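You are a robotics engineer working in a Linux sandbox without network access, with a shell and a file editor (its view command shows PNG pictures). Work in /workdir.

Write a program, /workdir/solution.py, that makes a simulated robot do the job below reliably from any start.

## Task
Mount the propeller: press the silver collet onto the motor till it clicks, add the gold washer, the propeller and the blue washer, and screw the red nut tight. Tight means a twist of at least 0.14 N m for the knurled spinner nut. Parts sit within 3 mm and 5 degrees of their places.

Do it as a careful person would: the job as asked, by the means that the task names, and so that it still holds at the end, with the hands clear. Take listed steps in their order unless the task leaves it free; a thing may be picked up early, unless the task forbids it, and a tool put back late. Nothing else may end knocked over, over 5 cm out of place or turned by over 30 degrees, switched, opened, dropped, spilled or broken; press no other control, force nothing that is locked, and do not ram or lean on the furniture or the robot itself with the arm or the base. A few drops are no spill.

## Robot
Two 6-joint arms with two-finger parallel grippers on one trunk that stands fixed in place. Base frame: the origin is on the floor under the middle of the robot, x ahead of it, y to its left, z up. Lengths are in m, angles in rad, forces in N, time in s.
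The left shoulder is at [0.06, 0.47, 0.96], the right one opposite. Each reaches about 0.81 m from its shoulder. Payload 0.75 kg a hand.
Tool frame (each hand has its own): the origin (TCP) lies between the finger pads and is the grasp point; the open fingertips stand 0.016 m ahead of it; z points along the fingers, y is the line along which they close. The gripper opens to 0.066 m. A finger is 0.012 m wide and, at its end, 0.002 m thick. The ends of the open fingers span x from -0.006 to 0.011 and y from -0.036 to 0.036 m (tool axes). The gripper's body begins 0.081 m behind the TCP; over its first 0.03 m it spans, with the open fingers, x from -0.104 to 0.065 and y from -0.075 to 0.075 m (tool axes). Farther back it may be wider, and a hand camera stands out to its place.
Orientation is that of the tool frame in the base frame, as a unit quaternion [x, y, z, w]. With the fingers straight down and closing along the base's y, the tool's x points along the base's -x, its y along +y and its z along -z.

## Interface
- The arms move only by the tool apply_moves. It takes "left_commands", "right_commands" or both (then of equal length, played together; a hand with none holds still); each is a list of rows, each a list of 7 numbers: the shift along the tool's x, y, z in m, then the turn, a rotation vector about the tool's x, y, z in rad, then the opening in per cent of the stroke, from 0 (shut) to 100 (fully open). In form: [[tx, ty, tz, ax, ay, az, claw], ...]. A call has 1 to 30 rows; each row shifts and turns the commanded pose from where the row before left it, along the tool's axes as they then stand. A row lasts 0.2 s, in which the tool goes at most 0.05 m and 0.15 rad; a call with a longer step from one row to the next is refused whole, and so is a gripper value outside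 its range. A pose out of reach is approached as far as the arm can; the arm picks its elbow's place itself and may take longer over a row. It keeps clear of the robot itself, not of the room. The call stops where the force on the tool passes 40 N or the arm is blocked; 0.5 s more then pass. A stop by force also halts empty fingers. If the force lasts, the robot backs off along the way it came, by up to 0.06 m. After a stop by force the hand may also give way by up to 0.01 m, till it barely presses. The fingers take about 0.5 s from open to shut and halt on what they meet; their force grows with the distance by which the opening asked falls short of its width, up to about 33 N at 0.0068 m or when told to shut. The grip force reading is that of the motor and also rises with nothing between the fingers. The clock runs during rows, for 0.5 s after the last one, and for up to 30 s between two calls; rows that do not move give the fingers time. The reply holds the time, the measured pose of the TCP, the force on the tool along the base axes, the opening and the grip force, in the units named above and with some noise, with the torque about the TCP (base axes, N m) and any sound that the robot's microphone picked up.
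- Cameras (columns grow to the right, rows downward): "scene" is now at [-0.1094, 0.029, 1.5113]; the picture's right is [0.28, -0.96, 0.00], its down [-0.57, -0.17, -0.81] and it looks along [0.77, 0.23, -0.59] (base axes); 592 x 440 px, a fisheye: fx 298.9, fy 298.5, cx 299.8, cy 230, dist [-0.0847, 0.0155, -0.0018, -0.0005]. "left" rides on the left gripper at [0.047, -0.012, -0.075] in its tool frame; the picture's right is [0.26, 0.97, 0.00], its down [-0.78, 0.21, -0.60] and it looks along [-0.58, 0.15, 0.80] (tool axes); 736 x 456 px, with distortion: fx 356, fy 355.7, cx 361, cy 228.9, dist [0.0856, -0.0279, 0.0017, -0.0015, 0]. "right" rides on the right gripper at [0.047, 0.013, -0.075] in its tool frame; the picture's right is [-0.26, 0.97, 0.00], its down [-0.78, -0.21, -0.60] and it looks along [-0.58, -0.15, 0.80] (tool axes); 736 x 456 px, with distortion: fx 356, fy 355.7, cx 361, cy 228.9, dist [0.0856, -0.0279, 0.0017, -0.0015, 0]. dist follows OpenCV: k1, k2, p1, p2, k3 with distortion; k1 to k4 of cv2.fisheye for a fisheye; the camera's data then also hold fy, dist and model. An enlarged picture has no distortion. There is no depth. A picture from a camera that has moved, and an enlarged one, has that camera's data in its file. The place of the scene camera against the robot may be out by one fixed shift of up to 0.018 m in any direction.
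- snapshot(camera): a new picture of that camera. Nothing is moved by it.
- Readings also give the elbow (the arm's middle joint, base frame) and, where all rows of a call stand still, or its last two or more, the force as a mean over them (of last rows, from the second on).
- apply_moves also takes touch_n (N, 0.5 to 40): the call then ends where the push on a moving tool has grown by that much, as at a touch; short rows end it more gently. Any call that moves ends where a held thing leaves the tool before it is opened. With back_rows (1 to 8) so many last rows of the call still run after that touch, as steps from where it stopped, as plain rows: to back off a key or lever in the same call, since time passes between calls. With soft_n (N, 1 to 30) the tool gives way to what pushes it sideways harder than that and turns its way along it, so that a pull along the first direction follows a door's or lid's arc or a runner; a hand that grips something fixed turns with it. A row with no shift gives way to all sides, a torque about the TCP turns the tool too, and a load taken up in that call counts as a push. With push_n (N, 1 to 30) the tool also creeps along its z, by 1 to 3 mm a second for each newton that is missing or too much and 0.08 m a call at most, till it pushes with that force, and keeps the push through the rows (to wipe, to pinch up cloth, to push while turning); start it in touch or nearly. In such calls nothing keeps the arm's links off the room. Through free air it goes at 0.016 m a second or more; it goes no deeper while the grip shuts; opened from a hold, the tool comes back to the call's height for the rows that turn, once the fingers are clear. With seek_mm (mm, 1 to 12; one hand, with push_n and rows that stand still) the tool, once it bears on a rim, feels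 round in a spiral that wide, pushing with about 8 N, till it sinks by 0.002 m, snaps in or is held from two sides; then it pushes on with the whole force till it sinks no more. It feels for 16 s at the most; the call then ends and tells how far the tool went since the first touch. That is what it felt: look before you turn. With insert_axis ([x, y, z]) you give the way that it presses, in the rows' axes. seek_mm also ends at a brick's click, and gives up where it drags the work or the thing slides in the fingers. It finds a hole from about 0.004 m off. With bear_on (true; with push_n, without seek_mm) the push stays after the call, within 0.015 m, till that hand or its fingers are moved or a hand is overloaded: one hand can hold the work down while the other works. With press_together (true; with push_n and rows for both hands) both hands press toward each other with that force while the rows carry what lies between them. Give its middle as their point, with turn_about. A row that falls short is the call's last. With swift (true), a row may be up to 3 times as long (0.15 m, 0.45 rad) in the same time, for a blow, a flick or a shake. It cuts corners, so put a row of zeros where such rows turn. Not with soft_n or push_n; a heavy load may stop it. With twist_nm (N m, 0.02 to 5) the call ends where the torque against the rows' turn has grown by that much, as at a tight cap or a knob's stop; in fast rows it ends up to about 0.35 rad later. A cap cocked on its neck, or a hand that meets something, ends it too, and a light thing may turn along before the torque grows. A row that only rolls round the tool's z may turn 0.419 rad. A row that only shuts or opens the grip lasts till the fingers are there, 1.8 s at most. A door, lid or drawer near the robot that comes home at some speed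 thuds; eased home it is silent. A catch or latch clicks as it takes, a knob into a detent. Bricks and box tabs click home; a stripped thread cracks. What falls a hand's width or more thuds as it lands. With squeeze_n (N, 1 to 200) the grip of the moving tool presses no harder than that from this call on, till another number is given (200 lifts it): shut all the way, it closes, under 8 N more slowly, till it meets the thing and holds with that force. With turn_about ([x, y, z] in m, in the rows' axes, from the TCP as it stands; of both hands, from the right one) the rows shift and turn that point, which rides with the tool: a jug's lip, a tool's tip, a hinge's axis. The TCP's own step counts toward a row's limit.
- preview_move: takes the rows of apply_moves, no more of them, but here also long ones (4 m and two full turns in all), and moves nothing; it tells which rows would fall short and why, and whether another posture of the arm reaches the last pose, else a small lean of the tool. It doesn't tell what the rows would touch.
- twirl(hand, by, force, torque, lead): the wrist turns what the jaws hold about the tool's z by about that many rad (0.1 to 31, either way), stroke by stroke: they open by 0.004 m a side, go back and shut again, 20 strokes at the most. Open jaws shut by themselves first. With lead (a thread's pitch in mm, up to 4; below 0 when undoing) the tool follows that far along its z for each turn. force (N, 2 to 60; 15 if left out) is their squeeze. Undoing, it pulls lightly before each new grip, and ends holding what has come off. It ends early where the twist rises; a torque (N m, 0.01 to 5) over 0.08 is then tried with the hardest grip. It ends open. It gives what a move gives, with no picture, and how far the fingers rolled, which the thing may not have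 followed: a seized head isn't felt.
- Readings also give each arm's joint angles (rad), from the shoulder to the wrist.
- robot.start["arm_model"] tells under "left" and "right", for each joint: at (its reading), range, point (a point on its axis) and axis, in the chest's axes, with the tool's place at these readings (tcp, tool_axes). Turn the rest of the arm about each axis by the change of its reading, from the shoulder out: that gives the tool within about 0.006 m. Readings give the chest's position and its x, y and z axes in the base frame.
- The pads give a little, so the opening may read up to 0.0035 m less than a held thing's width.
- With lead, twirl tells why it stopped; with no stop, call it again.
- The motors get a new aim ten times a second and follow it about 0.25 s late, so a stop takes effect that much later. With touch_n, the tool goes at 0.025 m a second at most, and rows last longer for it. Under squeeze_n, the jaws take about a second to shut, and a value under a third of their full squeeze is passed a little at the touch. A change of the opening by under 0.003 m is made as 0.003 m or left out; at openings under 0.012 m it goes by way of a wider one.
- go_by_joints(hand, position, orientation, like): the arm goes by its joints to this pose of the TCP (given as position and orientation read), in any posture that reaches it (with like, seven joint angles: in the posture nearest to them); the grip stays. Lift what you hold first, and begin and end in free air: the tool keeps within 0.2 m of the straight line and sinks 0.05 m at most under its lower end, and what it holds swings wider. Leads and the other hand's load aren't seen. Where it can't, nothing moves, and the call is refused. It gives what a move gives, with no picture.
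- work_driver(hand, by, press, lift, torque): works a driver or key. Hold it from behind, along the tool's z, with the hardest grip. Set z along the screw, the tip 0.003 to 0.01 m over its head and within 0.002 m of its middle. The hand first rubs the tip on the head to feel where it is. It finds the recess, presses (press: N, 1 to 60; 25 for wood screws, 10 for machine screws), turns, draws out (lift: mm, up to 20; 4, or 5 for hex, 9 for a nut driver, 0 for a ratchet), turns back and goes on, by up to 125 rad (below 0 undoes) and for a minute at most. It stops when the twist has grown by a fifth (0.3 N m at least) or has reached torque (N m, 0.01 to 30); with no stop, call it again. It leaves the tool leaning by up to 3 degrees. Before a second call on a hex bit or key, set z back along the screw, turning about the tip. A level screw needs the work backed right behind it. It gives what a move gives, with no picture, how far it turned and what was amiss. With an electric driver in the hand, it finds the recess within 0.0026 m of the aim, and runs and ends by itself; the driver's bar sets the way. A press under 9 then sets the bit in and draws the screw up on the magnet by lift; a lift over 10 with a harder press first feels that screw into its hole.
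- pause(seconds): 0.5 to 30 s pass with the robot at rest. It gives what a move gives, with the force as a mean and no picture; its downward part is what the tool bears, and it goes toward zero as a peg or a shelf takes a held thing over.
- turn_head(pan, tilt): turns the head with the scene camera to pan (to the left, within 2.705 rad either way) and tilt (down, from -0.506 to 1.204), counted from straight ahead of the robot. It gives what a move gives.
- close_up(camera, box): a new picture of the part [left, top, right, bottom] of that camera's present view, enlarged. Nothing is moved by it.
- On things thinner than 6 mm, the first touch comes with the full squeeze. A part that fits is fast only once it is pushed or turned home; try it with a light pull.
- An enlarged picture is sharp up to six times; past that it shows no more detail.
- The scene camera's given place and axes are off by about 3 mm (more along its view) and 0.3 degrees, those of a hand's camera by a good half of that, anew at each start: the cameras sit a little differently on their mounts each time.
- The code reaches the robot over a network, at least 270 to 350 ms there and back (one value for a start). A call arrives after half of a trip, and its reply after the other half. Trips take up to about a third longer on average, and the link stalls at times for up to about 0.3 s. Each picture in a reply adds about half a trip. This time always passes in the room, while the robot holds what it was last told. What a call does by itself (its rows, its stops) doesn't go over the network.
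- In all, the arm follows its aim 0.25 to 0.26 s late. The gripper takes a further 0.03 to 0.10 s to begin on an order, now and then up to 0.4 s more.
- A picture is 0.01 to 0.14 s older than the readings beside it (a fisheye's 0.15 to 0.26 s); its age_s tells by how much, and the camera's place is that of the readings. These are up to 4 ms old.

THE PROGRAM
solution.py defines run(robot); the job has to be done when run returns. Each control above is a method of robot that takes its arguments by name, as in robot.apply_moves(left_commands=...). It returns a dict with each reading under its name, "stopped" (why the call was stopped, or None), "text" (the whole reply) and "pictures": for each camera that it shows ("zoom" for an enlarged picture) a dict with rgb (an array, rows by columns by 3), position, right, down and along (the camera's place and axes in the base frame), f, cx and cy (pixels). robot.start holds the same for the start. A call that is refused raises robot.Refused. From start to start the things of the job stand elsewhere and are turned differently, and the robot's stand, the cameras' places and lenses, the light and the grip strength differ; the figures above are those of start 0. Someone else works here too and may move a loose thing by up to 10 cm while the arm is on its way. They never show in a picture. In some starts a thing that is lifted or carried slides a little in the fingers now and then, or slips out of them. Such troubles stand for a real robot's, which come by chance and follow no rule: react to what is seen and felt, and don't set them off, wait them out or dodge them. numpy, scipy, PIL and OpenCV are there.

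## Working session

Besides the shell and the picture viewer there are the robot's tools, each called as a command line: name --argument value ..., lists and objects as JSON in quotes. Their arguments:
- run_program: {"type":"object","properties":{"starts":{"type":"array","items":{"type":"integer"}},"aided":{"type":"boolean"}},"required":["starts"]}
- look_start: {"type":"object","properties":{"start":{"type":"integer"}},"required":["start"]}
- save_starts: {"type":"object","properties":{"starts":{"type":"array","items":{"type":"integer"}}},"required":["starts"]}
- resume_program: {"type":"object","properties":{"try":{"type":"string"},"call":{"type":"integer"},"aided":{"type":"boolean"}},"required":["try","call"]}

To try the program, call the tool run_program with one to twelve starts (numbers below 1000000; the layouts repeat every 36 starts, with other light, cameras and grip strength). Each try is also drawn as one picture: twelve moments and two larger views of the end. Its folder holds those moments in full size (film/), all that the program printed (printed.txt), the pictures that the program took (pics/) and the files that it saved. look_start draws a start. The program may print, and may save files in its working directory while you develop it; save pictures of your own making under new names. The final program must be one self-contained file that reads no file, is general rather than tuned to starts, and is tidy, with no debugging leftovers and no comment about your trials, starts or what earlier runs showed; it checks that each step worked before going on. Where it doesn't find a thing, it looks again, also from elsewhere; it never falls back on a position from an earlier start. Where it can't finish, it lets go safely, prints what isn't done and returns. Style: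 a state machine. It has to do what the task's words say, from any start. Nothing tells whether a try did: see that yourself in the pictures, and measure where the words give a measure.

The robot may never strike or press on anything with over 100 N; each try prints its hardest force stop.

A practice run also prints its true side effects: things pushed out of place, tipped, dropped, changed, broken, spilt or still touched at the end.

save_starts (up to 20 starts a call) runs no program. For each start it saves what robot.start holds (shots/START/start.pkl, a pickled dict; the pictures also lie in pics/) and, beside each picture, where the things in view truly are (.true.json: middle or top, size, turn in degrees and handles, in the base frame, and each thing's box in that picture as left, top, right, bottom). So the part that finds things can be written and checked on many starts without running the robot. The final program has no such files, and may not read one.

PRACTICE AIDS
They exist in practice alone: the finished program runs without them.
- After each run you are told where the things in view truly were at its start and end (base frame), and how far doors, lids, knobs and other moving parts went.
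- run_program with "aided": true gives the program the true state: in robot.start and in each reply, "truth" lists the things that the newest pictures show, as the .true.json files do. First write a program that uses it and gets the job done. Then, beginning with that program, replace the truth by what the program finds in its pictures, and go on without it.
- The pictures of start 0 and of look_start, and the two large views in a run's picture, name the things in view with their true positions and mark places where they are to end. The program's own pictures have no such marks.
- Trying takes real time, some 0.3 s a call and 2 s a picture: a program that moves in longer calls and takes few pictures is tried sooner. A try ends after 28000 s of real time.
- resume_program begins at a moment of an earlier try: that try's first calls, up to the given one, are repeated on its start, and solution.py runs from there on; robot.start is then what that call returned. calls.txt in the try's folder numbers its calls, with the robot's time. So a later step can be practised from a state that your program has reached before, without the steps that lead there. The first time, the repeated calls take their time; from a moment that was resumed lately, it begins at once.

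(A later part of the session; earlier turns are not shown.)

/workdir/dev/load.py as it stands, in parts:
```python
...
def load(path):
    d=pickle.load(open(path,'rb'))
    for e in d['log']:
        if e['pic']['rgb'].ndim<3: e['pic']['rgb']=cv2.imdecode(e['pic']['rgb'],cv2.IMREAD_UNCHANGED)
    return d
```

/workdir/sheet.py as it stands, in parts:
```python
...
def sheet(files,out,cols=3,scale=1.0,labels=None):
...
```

```bash
cd /workdir; cat src/40_bench.py src/50_kinematics.py src/55_arm.py; cat dev/wrap.py dev/dbg.py dev/t14.py dev/survey_probe.py
```

```text
# ---------------------------------------------------------------- the map of the bench

def on_bench(pose, rays):
    """Where rays, given in a camera's axes, meet the bench top (x, y)."""
    rays = rays @ pose[:3, :3].T
    return pose[:2, 3] + rays[:, :2] * ((BENCH_Z - pose[2, 3]) / rays[:, 2:])


def rays_to(pose, spots):
    return apply(inverse(pose), np.c_[spots, np.full(len(spots), BENCH_Z)])


def grain(top):
    """The fine pattern of the bare wood in a view from above, and where the wood is bare."""
    bare = cv2.erode((top.colour("wood") > 0.5).astype(np.float32), np.ones((7, 7)))

    def blur(image, sigma):
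        return (cv2.GaussianBlur(image * bare, (0, 0), sigma)
                / (cv2.GaussianBlur(bare, (0, 0), sigma) + 1e-4))

    light = np.log(top.rgb.sum(2, dtype=np.float32) + 3)
    detail = blur(light, 0.9) - blur(light, 4)
    return np.clip(detail / (np.sqrt(blur(detail ** 2, 5)) + 0.003), -2, 2) * bare, bare


class BenchMap:
    """The head camera's enlarged pictures, joined into one view from above."""

    CORNER = np.array([0.15, -0.55])
    SIZE = (700, 1200)

    def __init__(self, tiles):
        self.tiles = tiles
        self.camera = tiles[0].pose
        self.grain = np.zeros(self.SIZE, np.float32)
        bare, count = np.zeros_like(self.grain), np.zeros_like(self.grain)
        colours = np.zeros(self.SIZE + (3,), np.float32)
        for tile in tiles:
            self.top = tile.from_above(self.CORNER, self.SIZE, MM)
            pattern, weight = grain(self.top)
            self.grain += pattern
            bare += weight
            colours += self.top.rgb * self.top.valid[..., None]
            count += self.top.valid
        self.grain /= np.maximum(bare, 1)
        self.bare = bare > 0
        self.top.rgb = (colours / np.maximum(count, 1)[..., None]).astype(np.uint8)
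        self.top.valid, self.top.maps = count > 0, {}

    def cell(self, points):
        cells = np.rint((np.asarray(points)[..., :2] - self.CORNER) / MM).astype(int)
        return np.clip(cells, 0, np.array(self.SIZE) - 1)

    def match(self, view, half, reach, stride):
        """Patches of grain in the view: their rays, and their places on the map."""
        low, high = self.cell(view.eye - 0.36), self.cell(view.eye + 0.36)
        if (high - low).min() < 60:
            return np.zeros((0, 3)), np.zeros((0, 2))
        corner = self.CORNER + low * MM
        pattern, bare = grain(view.from_above(corner, high - low, MM))
        side = 2 * half + 1
        share = cv2.blur(bare, (side, side))
        known = np.pad(self.grain, reach + half)[low[0]:, low[1]:]
        found = []
        for i, j in grid(*(np.arange(half, n - half, stride) for n in high - low)):
            if share[i, j] < 0.7:
                continue
            patch = pattern[i - half:i + half + 1, j - half:j + half + 1]
            window = known[i:i + side + 2 * reach, j:j + side + 2 * reach]
            likeness = cv2.matchTemplate(window, patch, cv2.TM_CCORR) / patch.size
            a, b = np.unravel_index(likeness.argmax(), likeness.shape)
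            if 0 < a < 2 * reach and 0 < b < 2 * reach and likeness[a, b] > 0.12:
                found.append((i, j, i + a - reach + summit(*likeness[a - 1:a + 2, b]),
                              j + b - reach + summit(*likeness[a, b - 1:b + 2])))
        found = np.reshape(found, (-1, 4)) * MM + np.tile(corner, 2)
        return rays_to(view.pose, found[:, :2]), found[:, 2:]

    def place(self, view, rough):
        """Correct the view's pose by the grain; gives the matches that agree, or None."""
        start = view.pose
        stages = [(16, 50, 20, 1.0)] * rough + [(12, 8, 16, 0.5), (10, 3, 12, 0.3)]
        for half, reach, stride, tolerance in stages:
            rays, spots = self.match(view, half, reach, stride)
            if reach > 10 and len(spots):
                agree = consensus(on_bench(view.pose, rays), spots)
                rays, spots = rays[agree], spots[agree]
            if len(spots) < 6:
                view.pose = start
                return None
            pose = view.pose

            def misfit(step):
                errors = (on_bench(nudged(pose, step), rays) - spots) / (tolerance * MM)
                return np.r_[errors.ravel(), step[:3] / 0.02, step[3:] / 0.08]

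            step = least_squares(misfit, np.zeros(6), loss="cauchy", x_scale=[MM] * 3 + [0.005] * 3).x
            view.pose = nudged(pose, step)
        agree = norm(on_bench(view.pose, rays) - spots) < 0.6 * MM
        if agree.sum() < max(25, 0.4 * len(spots)):
            view.pose = start
            return None
        return rays[agree], spots[agree]


def summit(before, at, after):
    return 0.5 * (before - after) / (before - 2 * at + after - 1e-9)


def consensus(expected, spots):
    """The largest group of matches that are displaced alike."""
    shift, apart = spots - expected, norm(expected[:, None] - expected)
    alike = norm(shift[:, None] - shift) < 1.5 * MM + 0.1 * apart
    neighbours = (alike & (apart < 0.08)).sum(1)
    return alike[neighbours.argmax()] & (neighbours >= 3)


# ---------------------------------------------------------------- kinematics and calibration

UPPER_ARM, FOREARM, HAND_LENGTH = 0.3059, 0.3, 0.1997
JOINT_LOW = np.array([-2.9, -1.5, 0.22, -2.9, 0.25, -2.95])
JOINT_HIGH = np.array([2.9, 1.35, 2.6, 2.9, 1.98, 2.95])


def links(shoulder, angles):
    """Elbow and wrist positions and the tool's pose for (a stack of) joint angles."""
    a = np.moveaxis(angles, -1, 0)
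    elbow = frame(shoulder) @ spin(2, a[0]) @ spin(1, a[1]) @ frame(UPPER_ARM * UP)
    wrist = elbow @ spin(1, a[2]) @ frame(FOREARM * UP)
    tool = wrist @ spin(2, a[3]) @ spin(1, a[4]) @ spin(2, a[5]) @ frame(HAND_LENGTH * UP)
    return elbow[..., :3, 3], wrist[..., :3, 3], tool


def forward(shoulder, angles):
    return links(shoulder, angles)[2]


def solve(shoulder, tool):
    """Joint angles, elbow up, for (a stack of) tool poses; a straight elbow if out of reach."""
    x, y, z = np.moveaxis(tool[..., :3, 3] - HAND_LENGTH * tool[..., :3, 2] - shoulder, -1, 0)
    cosine = (x * x + y * y + z * z - UPPER_ARM ** 2 - FOREARM ** 2) / (2 * UPPER_ARM * FOREARM)
    waist, elbow = np.arctan2(y, x), np.arccos(np.clip(cosine, -1, 1))
    pitch = (np.arctan2(np.hypot(x, y), z)
             - np.arctan2(FOREARM * np.sin(elbow), UPPER_ARM + FOREARM * np.cos(elbow)))
    w = spin(1, -pitch - elbow) @ spin(2, -waist) @ tool
    return np.stack([waist, pitch, elbow, np.arctan2(w[..., 1, 2], w[..., 0, 2]),
                     np.arccos(np.clip(w[..., 2, 2], -1, 1)),
                     np.arctan2(w[..., 2, 1], -w[..., 2, 0])], -1)


def slack(angles):
    """How far the joints are from the nearest end of their working range."""
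    return np.minimum(angles - JOINT_LOW, JOINT_HIGH - angles).min(-1)


class ArmModel:
    """Where the hand truly is, given the joint readings.

    Its errors are six joint offsets, a shift and turn of the camera on its mount and a shift
    of the shoulder.  What the newest picture still shows beyond these is kept as `rest`.
    """

    PRIOR = np.r_[[1.5 * DEG] * 3, [3.5 * DEG] * 3, [1.2 * MM] * 3, [0.2 * DEG] * 3, [0.7 * MM] * 3]
    NOISE = np.r_[[0.3 * MM] * 3, [0.08 * DEG] * 3]

    def __init__(self, shoulder, mount):
        self.shoulder, self.mount = shoulder, mount
        self.errors, self.rest = np.zeros(15), np.zeros(6)
        self.sightings = []

    def camera_with(self, errors, angles):
        tool = forward(self.shoulder + errors[12:], angles + errors[:6])
        return tool @ nudged(self.mount, errors[6:12])

    def tool(self, angles):
        tool = forward(self.shoulder + self.errors[12:], angles + self.errors[:6])
        return frame(tool[..., :3, 3] + self.rest[:3], rot(self.rest[3:]) @ tool[..., :3, :3])

    def camera(self, angles):
        return self.tool(angles) @ nudged(self.mount, self.errors[6:12])

    def angles(self, tool):
        """The joint readings at which the hand is truly at this pose."""
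        tool = frame(tool[..., :3, 3] - self.rest[:3], rot(-self.rest[3:]) @ tool[..., :3, :3])
        return solve(self.shoulder + self.errors[12:], tool) - self.errors[:6]

    def room(self, angles):
        """The joints' slack, as read and in truth."""
        return np.minimum(slack(angles), (angles + self.errors[:6] - JOINT_LOW)[..., [2, 4]].min(-1))

    def learn(self, angles, camera):
        """Take in one more sighting of the camera's true pose."""
        self.sightings.append((angles, camera))
        readings, seen = (np.array(column) for column in zip(*self.sightings[-40:]))

        def misfit(scaled):
            cameras = self.camera_with(scaled * self.PRIOR, readings)
            turns = rotvec(cameras[:, :3, :3] @ np.swapaxes(seen[:, :3, :3], 1, 2))
            gaps = np.c_[cameras[:, :3, 3] - seen[:, :3, 3], turns]
            return np.r_[(gaps / self.NOISE).ravel(), scaled]

        self.errors = least_squares(misfit, self.errors / self.PRIOR, loss="soft_l1",
                                    f_scale=2, max_nfev=12).x * self.PRIOR
        self.rest = np.zeros(6)
        tool = camera @ inverse(nudged(self.mount, self.errors[6:12]))
        self.rest = difference(tool, self.tool(angles))


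HEAD_PRIOR = np.r_[[10 * MM] * 3, [0.3 * DEG] * 3]


def calibrate(head, models, shots):
    """Solve for the head camera's error and the arms' errors together.

    Each shot is (model, joint readings, located pose, rays of the hand camera, the same spots
    as rays of the head camera).  Gives the head camera's correction and each shot's pose.
    """
    shots = [(m, q, pose, a[::len(a) // 60 + 1], b[::len(a) // 60 + 1]) for m, q, pose, a, b in shots]
    first = 6 + 15 * len(models)

    def unpack(x):
        errors = x[6:first].reshape(-1, 15) * ArmModel.PRIOR
        poses = [nudged(shot[2], step * ArmModel.NOISE) for shot, step in zip(shots, x[first:].reshape(-1, 6))]
        return x[:6] * HEAD_PRIOR, errors, poses

    def misfit(x):
        correction, errors, poses = unpack(x)
        true_head, terms = nudged(head, correction), [x[:first]]
        for (model, angles, _, own, theirs), pose in zip(shots, poses):
            terms.append((on_bench(pose, own) - on_bench(true_head, theirs)).ravel() / (0.25 * MM))
            expected = model.camera_with(errors[models.index(model)], angles)
            terms.append(difference(pose, expected) / ArmModel.NOISE)
        return np.concatenate(terms)

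    result = least_squares(misfit, np.zeros(first + 6 * len(shots)), method="lm", max_nfev=600)
    correction, errors, poses = unpack(result.x)
    for model, own in zip(models, errors):
        model.errors = own
    return correction, poses


# ---------------------------------------------------------------- moving an arm

FULL_OPENING = 66 * MM
FRICTION_LAG = np.array([0.3, 0.85, 0.4, 0.35, 0.35, 0.3]) * DEG


class Arm:
    """One arm: its readings, the pose that it is commanded to, and its moves.

    A soft joint rests short of its command by its sag under gravity plus a friction lag
    against the way it came.  Moves add both to the command.
    """

    def __init__(self, robot, side):
        self.robot, self.side = robot, side
        start = robot.start
        self.outward = 1 if side == "left" else -1
        self.shoulder = np.array(start["chest position"]) + (0.06, 0.47 * self.outward, 0.0)
        mount = inverse(self.read_pose(start)) @ View.of(start["pictures"][side]).pose
        self.model = ArmModel(self.shoulder, mount)
        self.note(start)
        self.aim, self.aim_known = self.angles.copy(), False
        self.sag = np.array([0, -0.3, 0, 0, 0, 0]) * DEG
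        self.claw = 100.0

    def read_pose(self, reply):
        return frame(reply[self.side + "_position"],
                     Rotation.from_quat(reply[self.side + "_orientation"]).as_matrix())

    def note(self, reply):
        self.reply = reply
        self.angles = solve(self.shoulder, self.read_pose(reply))
        self.width = reply[self.side + "_gripper_width"]
        self.torque = np.array(reply[self.side + "_wrist_torque"])
        self.force = np.array(reply.get(self.side + "_mean force") or reply[self.side + "_ft_force"])

    @property
    def pose(self):
        return self.model.tool(self.angles)

    def play(self, aims, **options):
        """Command the joints through these angles, one row each; tells why it stopped, if so."""
        for first in range(0, len(aims), 30):
            chunk = np.vstack([self.aim, aims[first:first + 30]])
            poses = forward(self.shoulder, chunk)
            steps = inverse(poses[:-1]) @ poses[1:]
            rows = np.c_[steps[:, :3, 3], rotvec(steps[:, :3, :3]), np.full(len(steps), self.claw)]
            self.note(self.robot.apply_moves(**{self.side + "_commands": rows.tolist()}, **options))
            self.aim = chunk[-1]
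            if self.reply["stopped"]:
                self.aim, self.aim_known = self.angles + self.sag, False
                return self.reply["stopped"]
        return None

    def command(self, angles):
        """Set the commanded pose outright, which ends any doubt about where it is."""
        pose = forward(self.shoulder, angles)
        self.note(self.robot.go_by_joints(hand=self.side, position=pose[:3, 3].tolist(),
                                          orientation=Rotation.from_matrix(pose[:3, :3]).as_quat().tolist()))
        self.aim, self.aim_known = np.array(angles), True

    def rows_for(self, start, end, speed):
        """How many rows a move in joint space needs at this share of the top speed."""
        poses = forward(self.shoulder, np.linspace(start, end, 13))
        steps = inverse(poses[:-1]) @ poses[1:]
        need = max(norm(steps[:, :3, 3]).max() / 0.05, norm(rotvec(steps[:, :3, :3])).max() / 0.15)
        return max(1, int(np.ceil(12 * need / speed)))

    def follow(self, path, dwell=2, free=True, **options):
        """Take the joints through the angles of the path, making up for sag and friction."""
        path = np.vstack([self.angles, path])
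        steps = np.diff(path, axis=0)
        way = np.sign(steps) * (np.abs(steps).sum(0) > 0.03 * DEG)
        lag = self.sag + way * FRICTION_LAG
        aims = np.vstack([path[0] + lag[0], path[1:] + lag, *[path[-1] + lag[-1]] * dwell])
        stopped = self.play(aims, **options)
        if free and not stopped:
            moved = (self.angles - path[0]) * way[-1] > 0.1 * DEG
            self.sag += np.where(moved | (way[-1] * (path[-1] - self.angles) > 0), path[-1] - self.angles, 0)
            self.sag = np.clip(self.sag, -1.5 * DEG, 1.5 * DEG)
        return stopped

    def travel(self, waypoints):
        """Go briskly through the waypoints, straight in joint space."""
        if not self.aim_known:
            self.command(self.angles + self.sag)
        path = []
        for start, end in zip([self.angles, *waypoints], waypoints):
            count = self.rows_for(start, end, 0.5) + 1
            t = np.arange(1, count + 1) / count
            share = t - 0.5 * np.sin(2 * np.pi * t) / (2 * np.pi)
            path.extend(start + share[:, None] * (end - start))
        return self.follow(path)

    def line(self, target, step):
        """Joint angles along the straight line to the target pose."""
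        start = self.pose
        change = difference(target, start)
        count = max(1, int(np.ceil(max(norm(change[:3]) / step, norm(change[3:]) / 0.06))))
        return self.model.angles(np.array([nudged(start, change * k / count) for k in range(1, count + 1)]))

    def glide(self, target, step=6 * MM, **options):
        return self.follow(self.line(target, step), **options)

    def grip(self, opening, dwell=4, **options):
        self.claw = float(np.clip(100 * opening / FULL_OPENING, 0, 100))
        return self.play(np.tile(self.aim, (dwell, 1)), **options)
"""logging proxy round the robot"""
import pickle,cv2,numpy as np,contextlib,sys,os,traceback,time
class Proxy:
    def __init__(s,robot):
        s._r=robot; s.Refused=robot.Refused; s.start=robot.start; s._f=open('calls.pkl','wb'); s.n=0; s._put('start',{},robot.start); s.last=robot.start; s.clock=0
    def _put(s,name,kw,r):
        r=dict(r)
        if r.get('pictures'): r['pictures']={k:dict(p,rgb=cv2.imencode('.png',p['rgb'])[1]) for k,p in r['pictures'].items()}
        pickle.dump((name,kw,r),s._f); s._f.flush()
    def __getattr__(s,name):
        def call(**kw):
            s.n+=1
            try: r=getattr(s._r,name)(**kw)
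            except s.Refused as e: s._put(name,kw,{'refused':str(e)}); print('REFUSED',name,e); raise
            s._put(name,kw,r); s.last=r; s.clock=r.get('clock',s.clock)
            if r.get('stopped'): print(f'   [{s.n}] STOP',r['stopped'])
            return r
        return call
def calls(path):
    f=open(path,'rb')
    while True:
        try: name,kw,r=pickle.load(f)
        except EOFError: return
        for p in (r.get('pictures') or {}).values(): p['rgb']=cv2.imdecode(p['rgb'],cv2.IMREAD_UNCHANGED)
        yield name,kw,r
def launch(robot,main):
    cv2.setNumThreads(1)
    with open('out.txt','w',buffering=1) as f, contextlib.redirect_stdout(f):
        try: main(Proxy(robot))
        except Exception: traceback.print_exc(file=f); raise
import sys; sys.path.insert(0,'/workdir/dev'); sys.path.insert(0,'/workdir')
import pickle, time, core
from core import *
from sheet import sheet
np.set_printoptions(precision=4,suppress=True,linewidth=160)
def overlay(view,items,centre=None,half=0.03,size=600,others=()):
    """crop round centre, enlarged, with outlines"""
    if centre is None: centre=apply(items[0][1],items[0][0].middle)
    c=view.project(centre); r=half/view.pixel_size(centre); s=size/(2*r)
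    M=np.array([[s,0,size/2-s*c[0]],[0,s,size/2-s*c[1]]])
    im=cv2.warpAffine(np.ascontiguousarray(view.rgb[...,::-1]),M,(size,size),flags=cv2.INTER_CUBIC)
    im=(255*(im/255.)**0.8).astype(np.uint8)
    cols=[(0,255,0),(255,255,0),(255,0,255),(0,255,255),(255,255,255)]
    for k,(sh,po) in enumerate(items):
        P,N=seen_outline(view,sh,po,1.2*MM,others)
        for u in view.project(P)@M[:,:2].T+M[:,2]:
            if np.abs(u).max()<5000: cv2.circle(im,(int(u[0]*16),int(u[1]*16)),14,cols[k%5],-1,cv2.LINE_AA,4)
    return im
def conv(o):
    return View(o.rgb,frame(o.p,o.R),o.f,o.c,o.model,o.k)
def lying(yaw,tilt=90*DEG): return spin(2,yaw)@spin(1,tilt)
from dbg import *
from load import load
def prep(s,verbose=True):
    d=load(f'/workdir/runs/007_start{s}/log.pkl'); st=d['start']; L=d['log']
    wide=View.of(L[0]['pic']); tiles=[View.of(e['pic']) for e in L[1:9]]
    t0=time.time()
    wood=np.median([w for w in (t.find_wood() for t in tiles) if w is not None],0)
    for t in tiles: t.wood=wood
    B=BenchMap(tiles); t1=time.time()
    models={}
    for h,sg in(('left',1),('right',-1)):
        tool=frame(st[h+'_position'],Rotation.from_quat(st[h+'_orientation']).as_matrix())
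        models[h]=ArmModel(np.array(st['chest position'])+(0.06,sg*0.47,0),inverse(tool)@View.of(st['pictures'][h]).pose)
    shots=[];views=[]
    for e in L[9:]:
        v=View.of(e['pic']); v.wood=v.find_wood(); m=models[e['cam']]
        q=solve(m.shoulder,v.pose@inverse(m.mount)); p0=v.pose
        r=B.place(v,True)
        if verbose: print(e['cam'],q.round(2),None if r is None else len(r[0]),(difference(v.pose,p0)*[1e3,1e3,1e3,57.3,57.3,57.3]).round(1))
        if r: shots.append((m,q,v.pose,r[0],rays_to(B.camera,r[1]))); views.append(v)
    t2=time.time()
    c,poses=calibrate(B.camera,list(models.values()),shots); t3=time.time()
    for t in tiles: t.pose=nudged(t.pose,c)
    for v,p in zip(views,poses): v.pose=p
    B=BenchMap(tiles)
    print(s,'head',(c*[1e3,1e3,1e3,57.3,57.3,57.3]).round(2),'t',round(t1-t0,1),round(t2-t1,1),round(t3-t2,1),len(shots),wood)
    if verbose:
        for m in models.values(): print((m.errors*np.r_[[57.3]*6,[1e3]*3,[57.3]*3,[1e3]*3]).round(1))
        for sh,p in zip(shots,poses): print((difference(p,sh[0].camera(sh[1]))*[1e3,1e3,1e3,57.3,57.3,57.3]).round(2))
    truth={}
    for e in L:
        T=e['truth']; T=T['things'] if isinstance(T,dict) else T
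        for t in T or []: truth[t['name']]=t
    return B,views,truth
if __name__=='__main__':
    out={}
    for s in range(12):
        B,views,truth=prep(s,s<2); 
        for v in views: v.maps={}
        B.top.maps={}
        pickle.dump((B,views,truth),open(f'/workdir/dev/prep{s}.pkl','wb'))
import sys,os; sys.path.insert(0,'/workdir/dev')
from base import *
from cam import View
import io,contextlib
def lean_pose(h,p,lean,roll=0):
    sg=1 if h=='left' else -1
    az=np.arctan2(p[1]-sg*0.47,p[0]-0.06)
    return Rz(az)@rv([0,np.pi-lean,0])@Rz(roll)
def main(robot):
    b=Bot(robot)
    rl=rows_to(*b.cmd['left'],np.array([0.25,0.58,1.12]),DOWN,100); rr=rows_to(*b.cmd['right'],np.array([0.25,-0.58,1.12]),DOWN,100)
    n=max(len(rl),len(rr)); z=[[0,0,0,0,0,0,100]]
    b.r=robot.apply_moves(left_commands=rl+z*(n-len(rl)),right_commands=rr+z*(n-len(rr)))
    b.cmd={'left':(np.array([0.25,0.58,1.12]),DOWN),'right':(np.array([0.25,-0.58,1.12]),DOWN)}
    robot.turn_head(pan=0.1,tilt=0.85); b.r=robot.pause(seconds=0.5)
    v=View(b.snap('scene'))
    uv=v.project(np.array([[x,y,0.86] for x in(0.22,0.45,0.72) for y in(-0.45,0.05,0.58)])); lo,hi=uv.min(0),uv.max(0); print(lo,hi)
    for x in np.linspace(lo[0],hi[0]-98,4):
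        for y in np.linspace(lo[1],hi[1]-98,2): b.snap('scene',box=[x,y,x+98,y+98])
    for h,sg in(('left',1),('right',-1)):
        for p,lean,roll in(([0.36,sg*0.28,1.06],0.0,-sg*0.5),([0.36,sg*0.08,1.06],0.3,sg*0.6),([0.46,sg*0.2,1.04],0.5,-sg*1.3)):
            b.go(h,p,lean_pose(h,p,lean,roll),still=2); b.snap(h,'cal')
        b.go(h,[0.25,sg*0.58,1.12],DOWN)
    for e in b.log: e['pic']=dict(e['pic']); e['pic']['rgb']=cv2.imencode('.png',e['pic']['rgb'])[1]
    b.save()
def run(robot):
    with contextlib.redirect_stdout(open('out.txt','w')): main(robot)
```

View /workdir/start0/pics/000_scene.png

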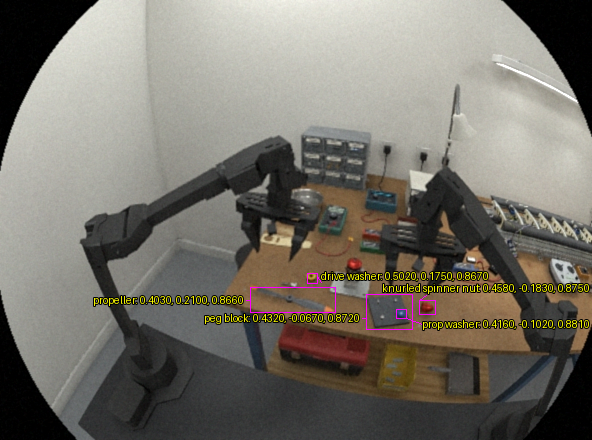

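```bash
cd /workdir; cat solution.py | head -60; cat dev/t18.py; cat sheet.py; ls v | head -80; python3 - <<'E'
import json,glob
for s in range(36):
    fs=sorted(glob.glob(f'/workdir/shots/{s}/pics/*.true.json'))
    T={}
    for f in fs:
        d=json.load(open(f)); d=d['things'] if isinstance(d,dict) and 'things' in d else d
        for t in d: T[t['name']]=t
    if s==0: print(json.dumps(T)[:1500])
E
```

```text
import os; os.environ['OMP_NUM_THREADS']=os.environ['OPENBLAS_NUM_THREADS']='1'
import sys; sys.path.insert(0,'/workdir/dev')
from core import *
import wrap as W, pickle
def main(robot):
    a=Arm(robot,'left')
    T=frame((0.46,0.10,1.08))@spin(2,-0.7)@spin(1,np.pi-25*DEG)
    q=a.model.angles(T); a.travel([q])
    for name,d in(('zero',[0]*6),('tiny',[.002,0,0,0,0,0]),('waist',[.08,0,0,0,0,0]),('shoulder',[0,.15,0,0,0,0]),('pitch',[0,0,0,0,.1,0]),('roll',[0,0,0,.1,0,0]),('zero',[0]*6)):
        J=[];P=[]
        for k in range(16):
            a.play([a.aim+np.array(d)*DEG]); j=robot.last['left_joint angles']; J.append([-j[0],j[1],j[3],-j[4],j[5],-j[6]]); P.append(robot.last['left_position'])
        J=np.array(J); P=np.array(P); print(name)
        for r in np.rint((J-J[0]).T/DEG/0.088).astype(int): print('  ',*['%3d'%x for x in r])
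        for r in (P-P[0]).T*1e3: print('  ',*['%.1f'%x for x in r])
def run(robot): W.launch(robot,main)
from dbg import *
def sup2(views,sh,pose):
    views=[v for v in views if v.contains(v.project(apply(pose,sh.middle)),-30)]
    e=Edges(views,sh,pose,3*MM,()); s=e.strength
    return s[:,19:22].max(1).mean()-s.mean(), s[:,19:22].max(1).mean()/s.mean()
for s in map(int,sys.argv[1:]):
    B,views,truth=pickle.load(open(f'/workdir/dev/prep{s}.pkl','rb'))
    tr=truth['collet']; sh=COLLET
    spots=grid(np.arange(.24,.65,.002),np.arange(-.32,.48,.002))
    c=search(B.top,sh,spots,8)
    F=[fit(B.tiles,sh,p,leeway((2,2,.01),(4,4,5))) for p in c]
    out=[]
    for f in F:
        a,b=sup2(B.tiles,sh,f.pose); ok=norm((apply(f.pose,sh.middle)-tr['centre'])[:2])<0.017
        out.append(f"{'*' if ok else ''}{f.support:.2f}/{a:.2f}/{f.colour:.2f}")
    print(s,' '.join(out))
import sys,cv2,numpy as np
def sheet(files,out,cols=3,scale=1.0,labels=None):
    ims=[cv2.imread(f) if isinstance(f,str) else f for f in files]
    h=max(i.shape[0] for i in ims); w=max(i.shape[1] for i in ims)
    h=int(h*scale);w=int(w*scale)
    rows=(len(ims)+cols-1)//cols
    S=np.zeros((rows*h,cols*w,3),np.uint8)
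    for k,i in enumerate(ims):
        i=cv2.resize(i,None,fx=scale,fy=scale,interpolation=cv2.INTER_AREA if scale<1 else cv2.INTER_CUBIC)[:h,:w].copy()
        lab=labels[k] if labels else (files[k][-40:] if isinstance(files[k],str) else str(k))
        cv2.putText(i,lab,(3,13),0,0.45,(0,255,255),1)
        S[(k//cols)*h:(k//cols)*h+i.shape[0],(k%cols)*w:(k%cols)*w+i.shape[1]]=i
    cv2.imwrite(out,S)
if __name__=='__main__':
    sheet(sys.argv[4:],sys.argv[1],int(sys.argv[2]),float(sys.argv[3]))
a.png
b.png
{"drive washer": {"name": "drive washer", "centre": [0.502, 0.175, 0.867], "size": [0.028, 0.028, 0.013], "yaw": 157.0, "tilt": 0, "foot_top_z": [0.86, 0.873], "box": [307, 273, 317, 283]}, "propeller": {"name": "propeller", "centre": [0.403, 0.21, 0.866], "size": [0.254, 0.024, 0.012], "yaw": -94.0, "tilt": 0, "foot_top_z": [0.86, 0.872], "box": [250, 287, 335, 312]}, "prop washer": {"name": "prop washer", "centre": [0.416, -0.102, 0.881], "size": [0.024, 0.024, 0.005], "yaw": -70.0, "tilt": 0, "foot_top_z": [0.879, 0.884], "box": [396, 309, 406, 318]}, "collet": {"name": "collet", "centre": [0.455, 0.23, 0.866], "size": [0.017, 0.017, 0.048], "yaw": 167.0, "tilt": 96, "foot_top_z": [0.853, 0.879]}, "knurled spinner nut": {"name": "knurled spinner nut", "centre": [0.458, -0.183, 0.875], "size": [0.03, 0.03, 0.039], "yaw": -91.0, "tilt": 90, "foot_top_z": [0.86, 0.89], "box": [419, 300, 435, 314]}, "peg block": {"name": "peg block", "centre": [0.432, -0.067, 0.872], "size": [0.104, 0.104, 0.025], "yaw": -70.0, "tilt": 0, "foot_top_z": [0.86, 0.885], "box": [366, 294, 412, 329]}}
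```

```bash
cd /workdir; cat > dev/t21.py <<'E'
from dbg import *
ims=[]
for s in (0,1,3,4,5,7,9,10,11):
    B,views,truth=pickle.load(open(f'/workdir/dev/prep{s}.pkl','rb'))
    im=B.top.rgb[80:520,200:1050,::-1][::-1,::-1]
    ims.append(np.ascontiguousarray(im))
sheet(ims,'/workdir/v/a.png',cols=3,scale=0.75,labels=[str(s) for s in (0,1,3,4,5,7,9,10,11)])
E
python3 dev/t21.py; python3 - <<'E'
import json,glob
for s in range(36):
    fs=sorted(glob.glob(f'/workdir/shots/{s}/pics/*.true.json'))
    T={}
    for f in fs:
        d=json.load(open(f)); d=d['things'] if isinstance(d,dict) and 'things' in d else d
        for t in d: T[t['name']]=t
    out=[]
    for n,k in (('collet','C'),('drive washer','G'),('propeller','P'),('prop washer','B'),('knurled spinner nut','N')):
        t=T.get(n)
        out.append(k+(' %3d %4d %2d y%4d t%3d'%(t['centre'][0]*1e3,t['centre'][1]*1e3,t['centre'][2]*1e3-860,t['yaw'],t['tilt']) if t else ' '*23))
    print('%2d'%s,' | '.join(out))
E
```

```text
 0 C 455  230  6 y 167 t 96 | G 502  175  7 y 157 t  0 | P 403  210  6 y -94 t  0 | B 416 -102 21 y -70 t  0 | N 458 -183 15 y -91 t 90
 1 C 491 -128  6 y -92 t 96 | G 416  204  9 y  25 t 11 | P 433  305  7 y  71 t  5 | B 418  -30 21 y-107 t  0 | N 372  -36 15 y -49 t 90
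 2 C 275   24  6 y-131 t 96 | G 445  160  7 y  84 t  0 | P 277  221  6 y-100 t  0 | B 316 -198 21 y-110 t  0 | N 261 -224 15 y-122 t 90
 3 C 392  375  6 y-174 t 96 | G 358  158  7 y 143 t  0 | P 319  333  6 y-104 t  0 | B 344   16 21 y -90 t  0 | N 415   97 25 y  51 t 90
 4 C 384  -70  6 y 173 t 96 | G 279  209  7 y -53 t  0 | P 327  288  6 y -83 t  0 | B                        | N 399  153 23 y  62 t 90
 5 C 330 -208  6 y -93 t 96 | G 361  184 12 y  44 t 28 | P 343  163  6 y-110 t  0 | B 333 -103 21 y -97 t  0 | N 463 -102 15 y -19 t 90
 6 C 381   47  6 y-160 t 96 | G 476  217 12 y -59 t 26 | P 455  369  6 y -63 t  0 | B 507   -7 21 y -76 t  0 | N 483  -72 15 y   1 t 90
 7 C 426  218  9 y  99 t103 | G 342  263  7 y -16 t  0 | P 424  309  6 y-102 t  2 | B 401   11 21 y-115 t  0 | N 396  175 14 y  68 t 93
 8 C 398 -137  6 y -85 t 96 | G 368 -260  7 y  72 t  0 | P 349  184  6 y-131 t  0 | B 293 -162 21 y -90 t  0 | N 245  -47 15 y 154 t 90
 9 C 449   73 10 y  65 t107 | G 482 -177  7 y-104 t  0 | P 382  189  6 y  91 t  0 | B 338 -207 21 y -80 t  0 | N 278  -53 15 y -81 t 90
10 C 446  208 14 y -90 t 96 | G 506  -20  7 y  52 t  0 | P 393  361  6 y-117 t  0 | B 393   88 21 y -90 t  0 | N 312  176 15 y-170 t 90
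11 C 395 -158 15 y  38 t 94 | G 537 -166  7 y -55 t  0 | P 428   91  6 y 153 t  0 | B 381 -231 21 y -94 t  0 | N 358  -53 14 y  46 t104
12 C 349   37  6 y-174 t 96 | G 371  -81  7 y-151 t  0 | P 503  295  6 y-126 t  0 | B 512  -51 21 y -94 t  0 | N 481 -129 15 y -48 t 90
13 C 350   39  6 y  -4 t 96 | G 503  284  7 y -35 t  0 | P 345  228  6 y  81 t  0 | B                        | N 462  205 21 y  81 t104
14 C 344  -41  6 y -65 t 96 | G 336 -179  7 y -90 t  0 | P 465   42  6 y -88 t  0 | B 452 -370 21 y -66 t  0 | N 522 -210 15 y  90 t 90
15 C 262  374  6 y-129 t 96 | G 322   53  7 y -81 t  0 | P 353  390  6 y  85 t  0 | B 387  150 21 y -88 t  0 | N 477  252 15 y -71 t 90
16 C 277  112  6 y 171 t 96 | G 386  -50 15 y-107 t  0 | P 386  119  6 y 106 t  0 | B 320 -283 21 y-108 t  0 | N 449 -235 15 y  81 t 90
17 C 318 -184  6 y -97 t 96 | G 411  -14 11 y 113 t 18 | P 389  279  6 y-138 t  0 | B 424 -153 21 y -84 t  0 | N 345  126 15 y  85 t 90
18 C 475 -300  6 y 132 t 96 | G 360   18  7 y  62 t  0 | P 481   96  6 y -61 t  0 | B 490 -199 21 y-107 t  0 | N 316 -152 15 y-144 t 90
19 C 296 -159  6 y 176 t 96 | G 478  156  7 y 104 t  0 | P 292  186  6 y  74 t  0 | B 335 -125 21 y-117 t  0 | N 392 -107 25 y  81 t 90
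20 C 295 -143  6 y -73 t 96 | G 297   93  7 y-156 t  0 | P 386  286  6 y -50 t  0 | B 303  -38 21 y-116 t  0 | N 472    6 15 y-168 t 90
21 C 393    4  6 y 145 t 96 | G 438  -93 15 y-152 t  0 | P 373  -42  6 y -90 t  0 | B 473 -246 21 y -58 t  0 | N 467  100 15 y -36 t 90
22 C 515  -21  6 y 124 t 96 | G 510  225  7 y 113 t  0 | P 417  302  6 y   9 t  0 | B 368  -43 21 y -89 t  0 | N 321  222 15 y  91 t 90
23 C 400  -11 15 y -39 t101 | G 512  243  7 y -85 t  0 | P 368  329  6 y -72 t  0 | B 365   19 21 y-104 t  0 | N 529   84 15 y-126 t 90
24 C 288  -74  6 y 167 t 96 | G 314  -18  7 y 171 t  0 | P 323  144  6 y-107 t  0 | B 386 -161 21 y -89 t  0 | N 410 -214 15 y-142 t 90
25 C 467 -139  6 y  93 t 96 | G 356 -184  7 y-179 t  0 | P 358  227  6 y  75 t  0 | B 346 -114 21 y -88 t  0 | N 396  -19 14 y -78 t104
26 C 457 -131  6 y-167 t 96 | G 324   46  7 y-126 t  0 | P 380  212  6 y 136 t  0 | B 347 -187 21 y -94 t  0 | N 404   52 23 y -55 t 90
27 C 453   63 11 y 162 t 84 | G 469  142 15 y  -6 t  0 | P 488  305  6 y -38 t  0 | B 495  -82 21 y-127 t  0 | N 368   12 15 y  65 t 90
28 C 267 -203  6 y 143 t 96 | G 336 -291  7 y  58 t  0 | P 386  111  6 y-132 t  0 | B 400 -147 21 y-104 t  0 | N 381  -30 23 y   1 t 90
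29 C 391  -98 13 y  15 t114 | G 353 -268  7 y  56 t  0 | P 398  202  6 y 172 t  0 | B 308 -133 21 y -88 t  0 | N 486 -102 15 y 112 t 90
30 C 416   85 10 y 174 t106 | G 429  198 15 y   9 t  0 | P 386  369  6 y  12 t  0 | B 320  -44 21 y -99 t  0 | N 472    9 15 y  69 t 90
31 C 475  -72  6 y 127 t 96 | G 282  -10  7 y -17 t  0 | P 336  183  6 y -88 t  0 | B 349 -101 21 y -94 t  0 | N 280  111 14 y 149 t104
32 C 508  159  6 y   1 t 96 | G 487   95  7 y  60 t  0 | P 494  198  6 y-168 t  0 | B 409 -192 21 y -98 t  0 | N 378  123 15 y -91 t 90
33 C 334  186  6 y-117 t 96 | G 433    8 15 y -66 t  0 | P 426  253  6 y-177 t  0 | B 438 -123 21 y -92 t  0 | N 378 -195 15 y  83 t 90
34 C 324  -54 15 y -53 t 94 | G 286 -206  7 y-132 t  0 | P 391  148  6 y  47 t  0 | B 312 -116 21 y-109 t  0 | N 459 -115 15 y-122 t 90
35 C 304  299  6 y 125 t 96 | G 301  227  7 y  37 t  0 | P 375  375  6 y 151 t  0 | B                        | N 335  112 15 y  58 t 90
```

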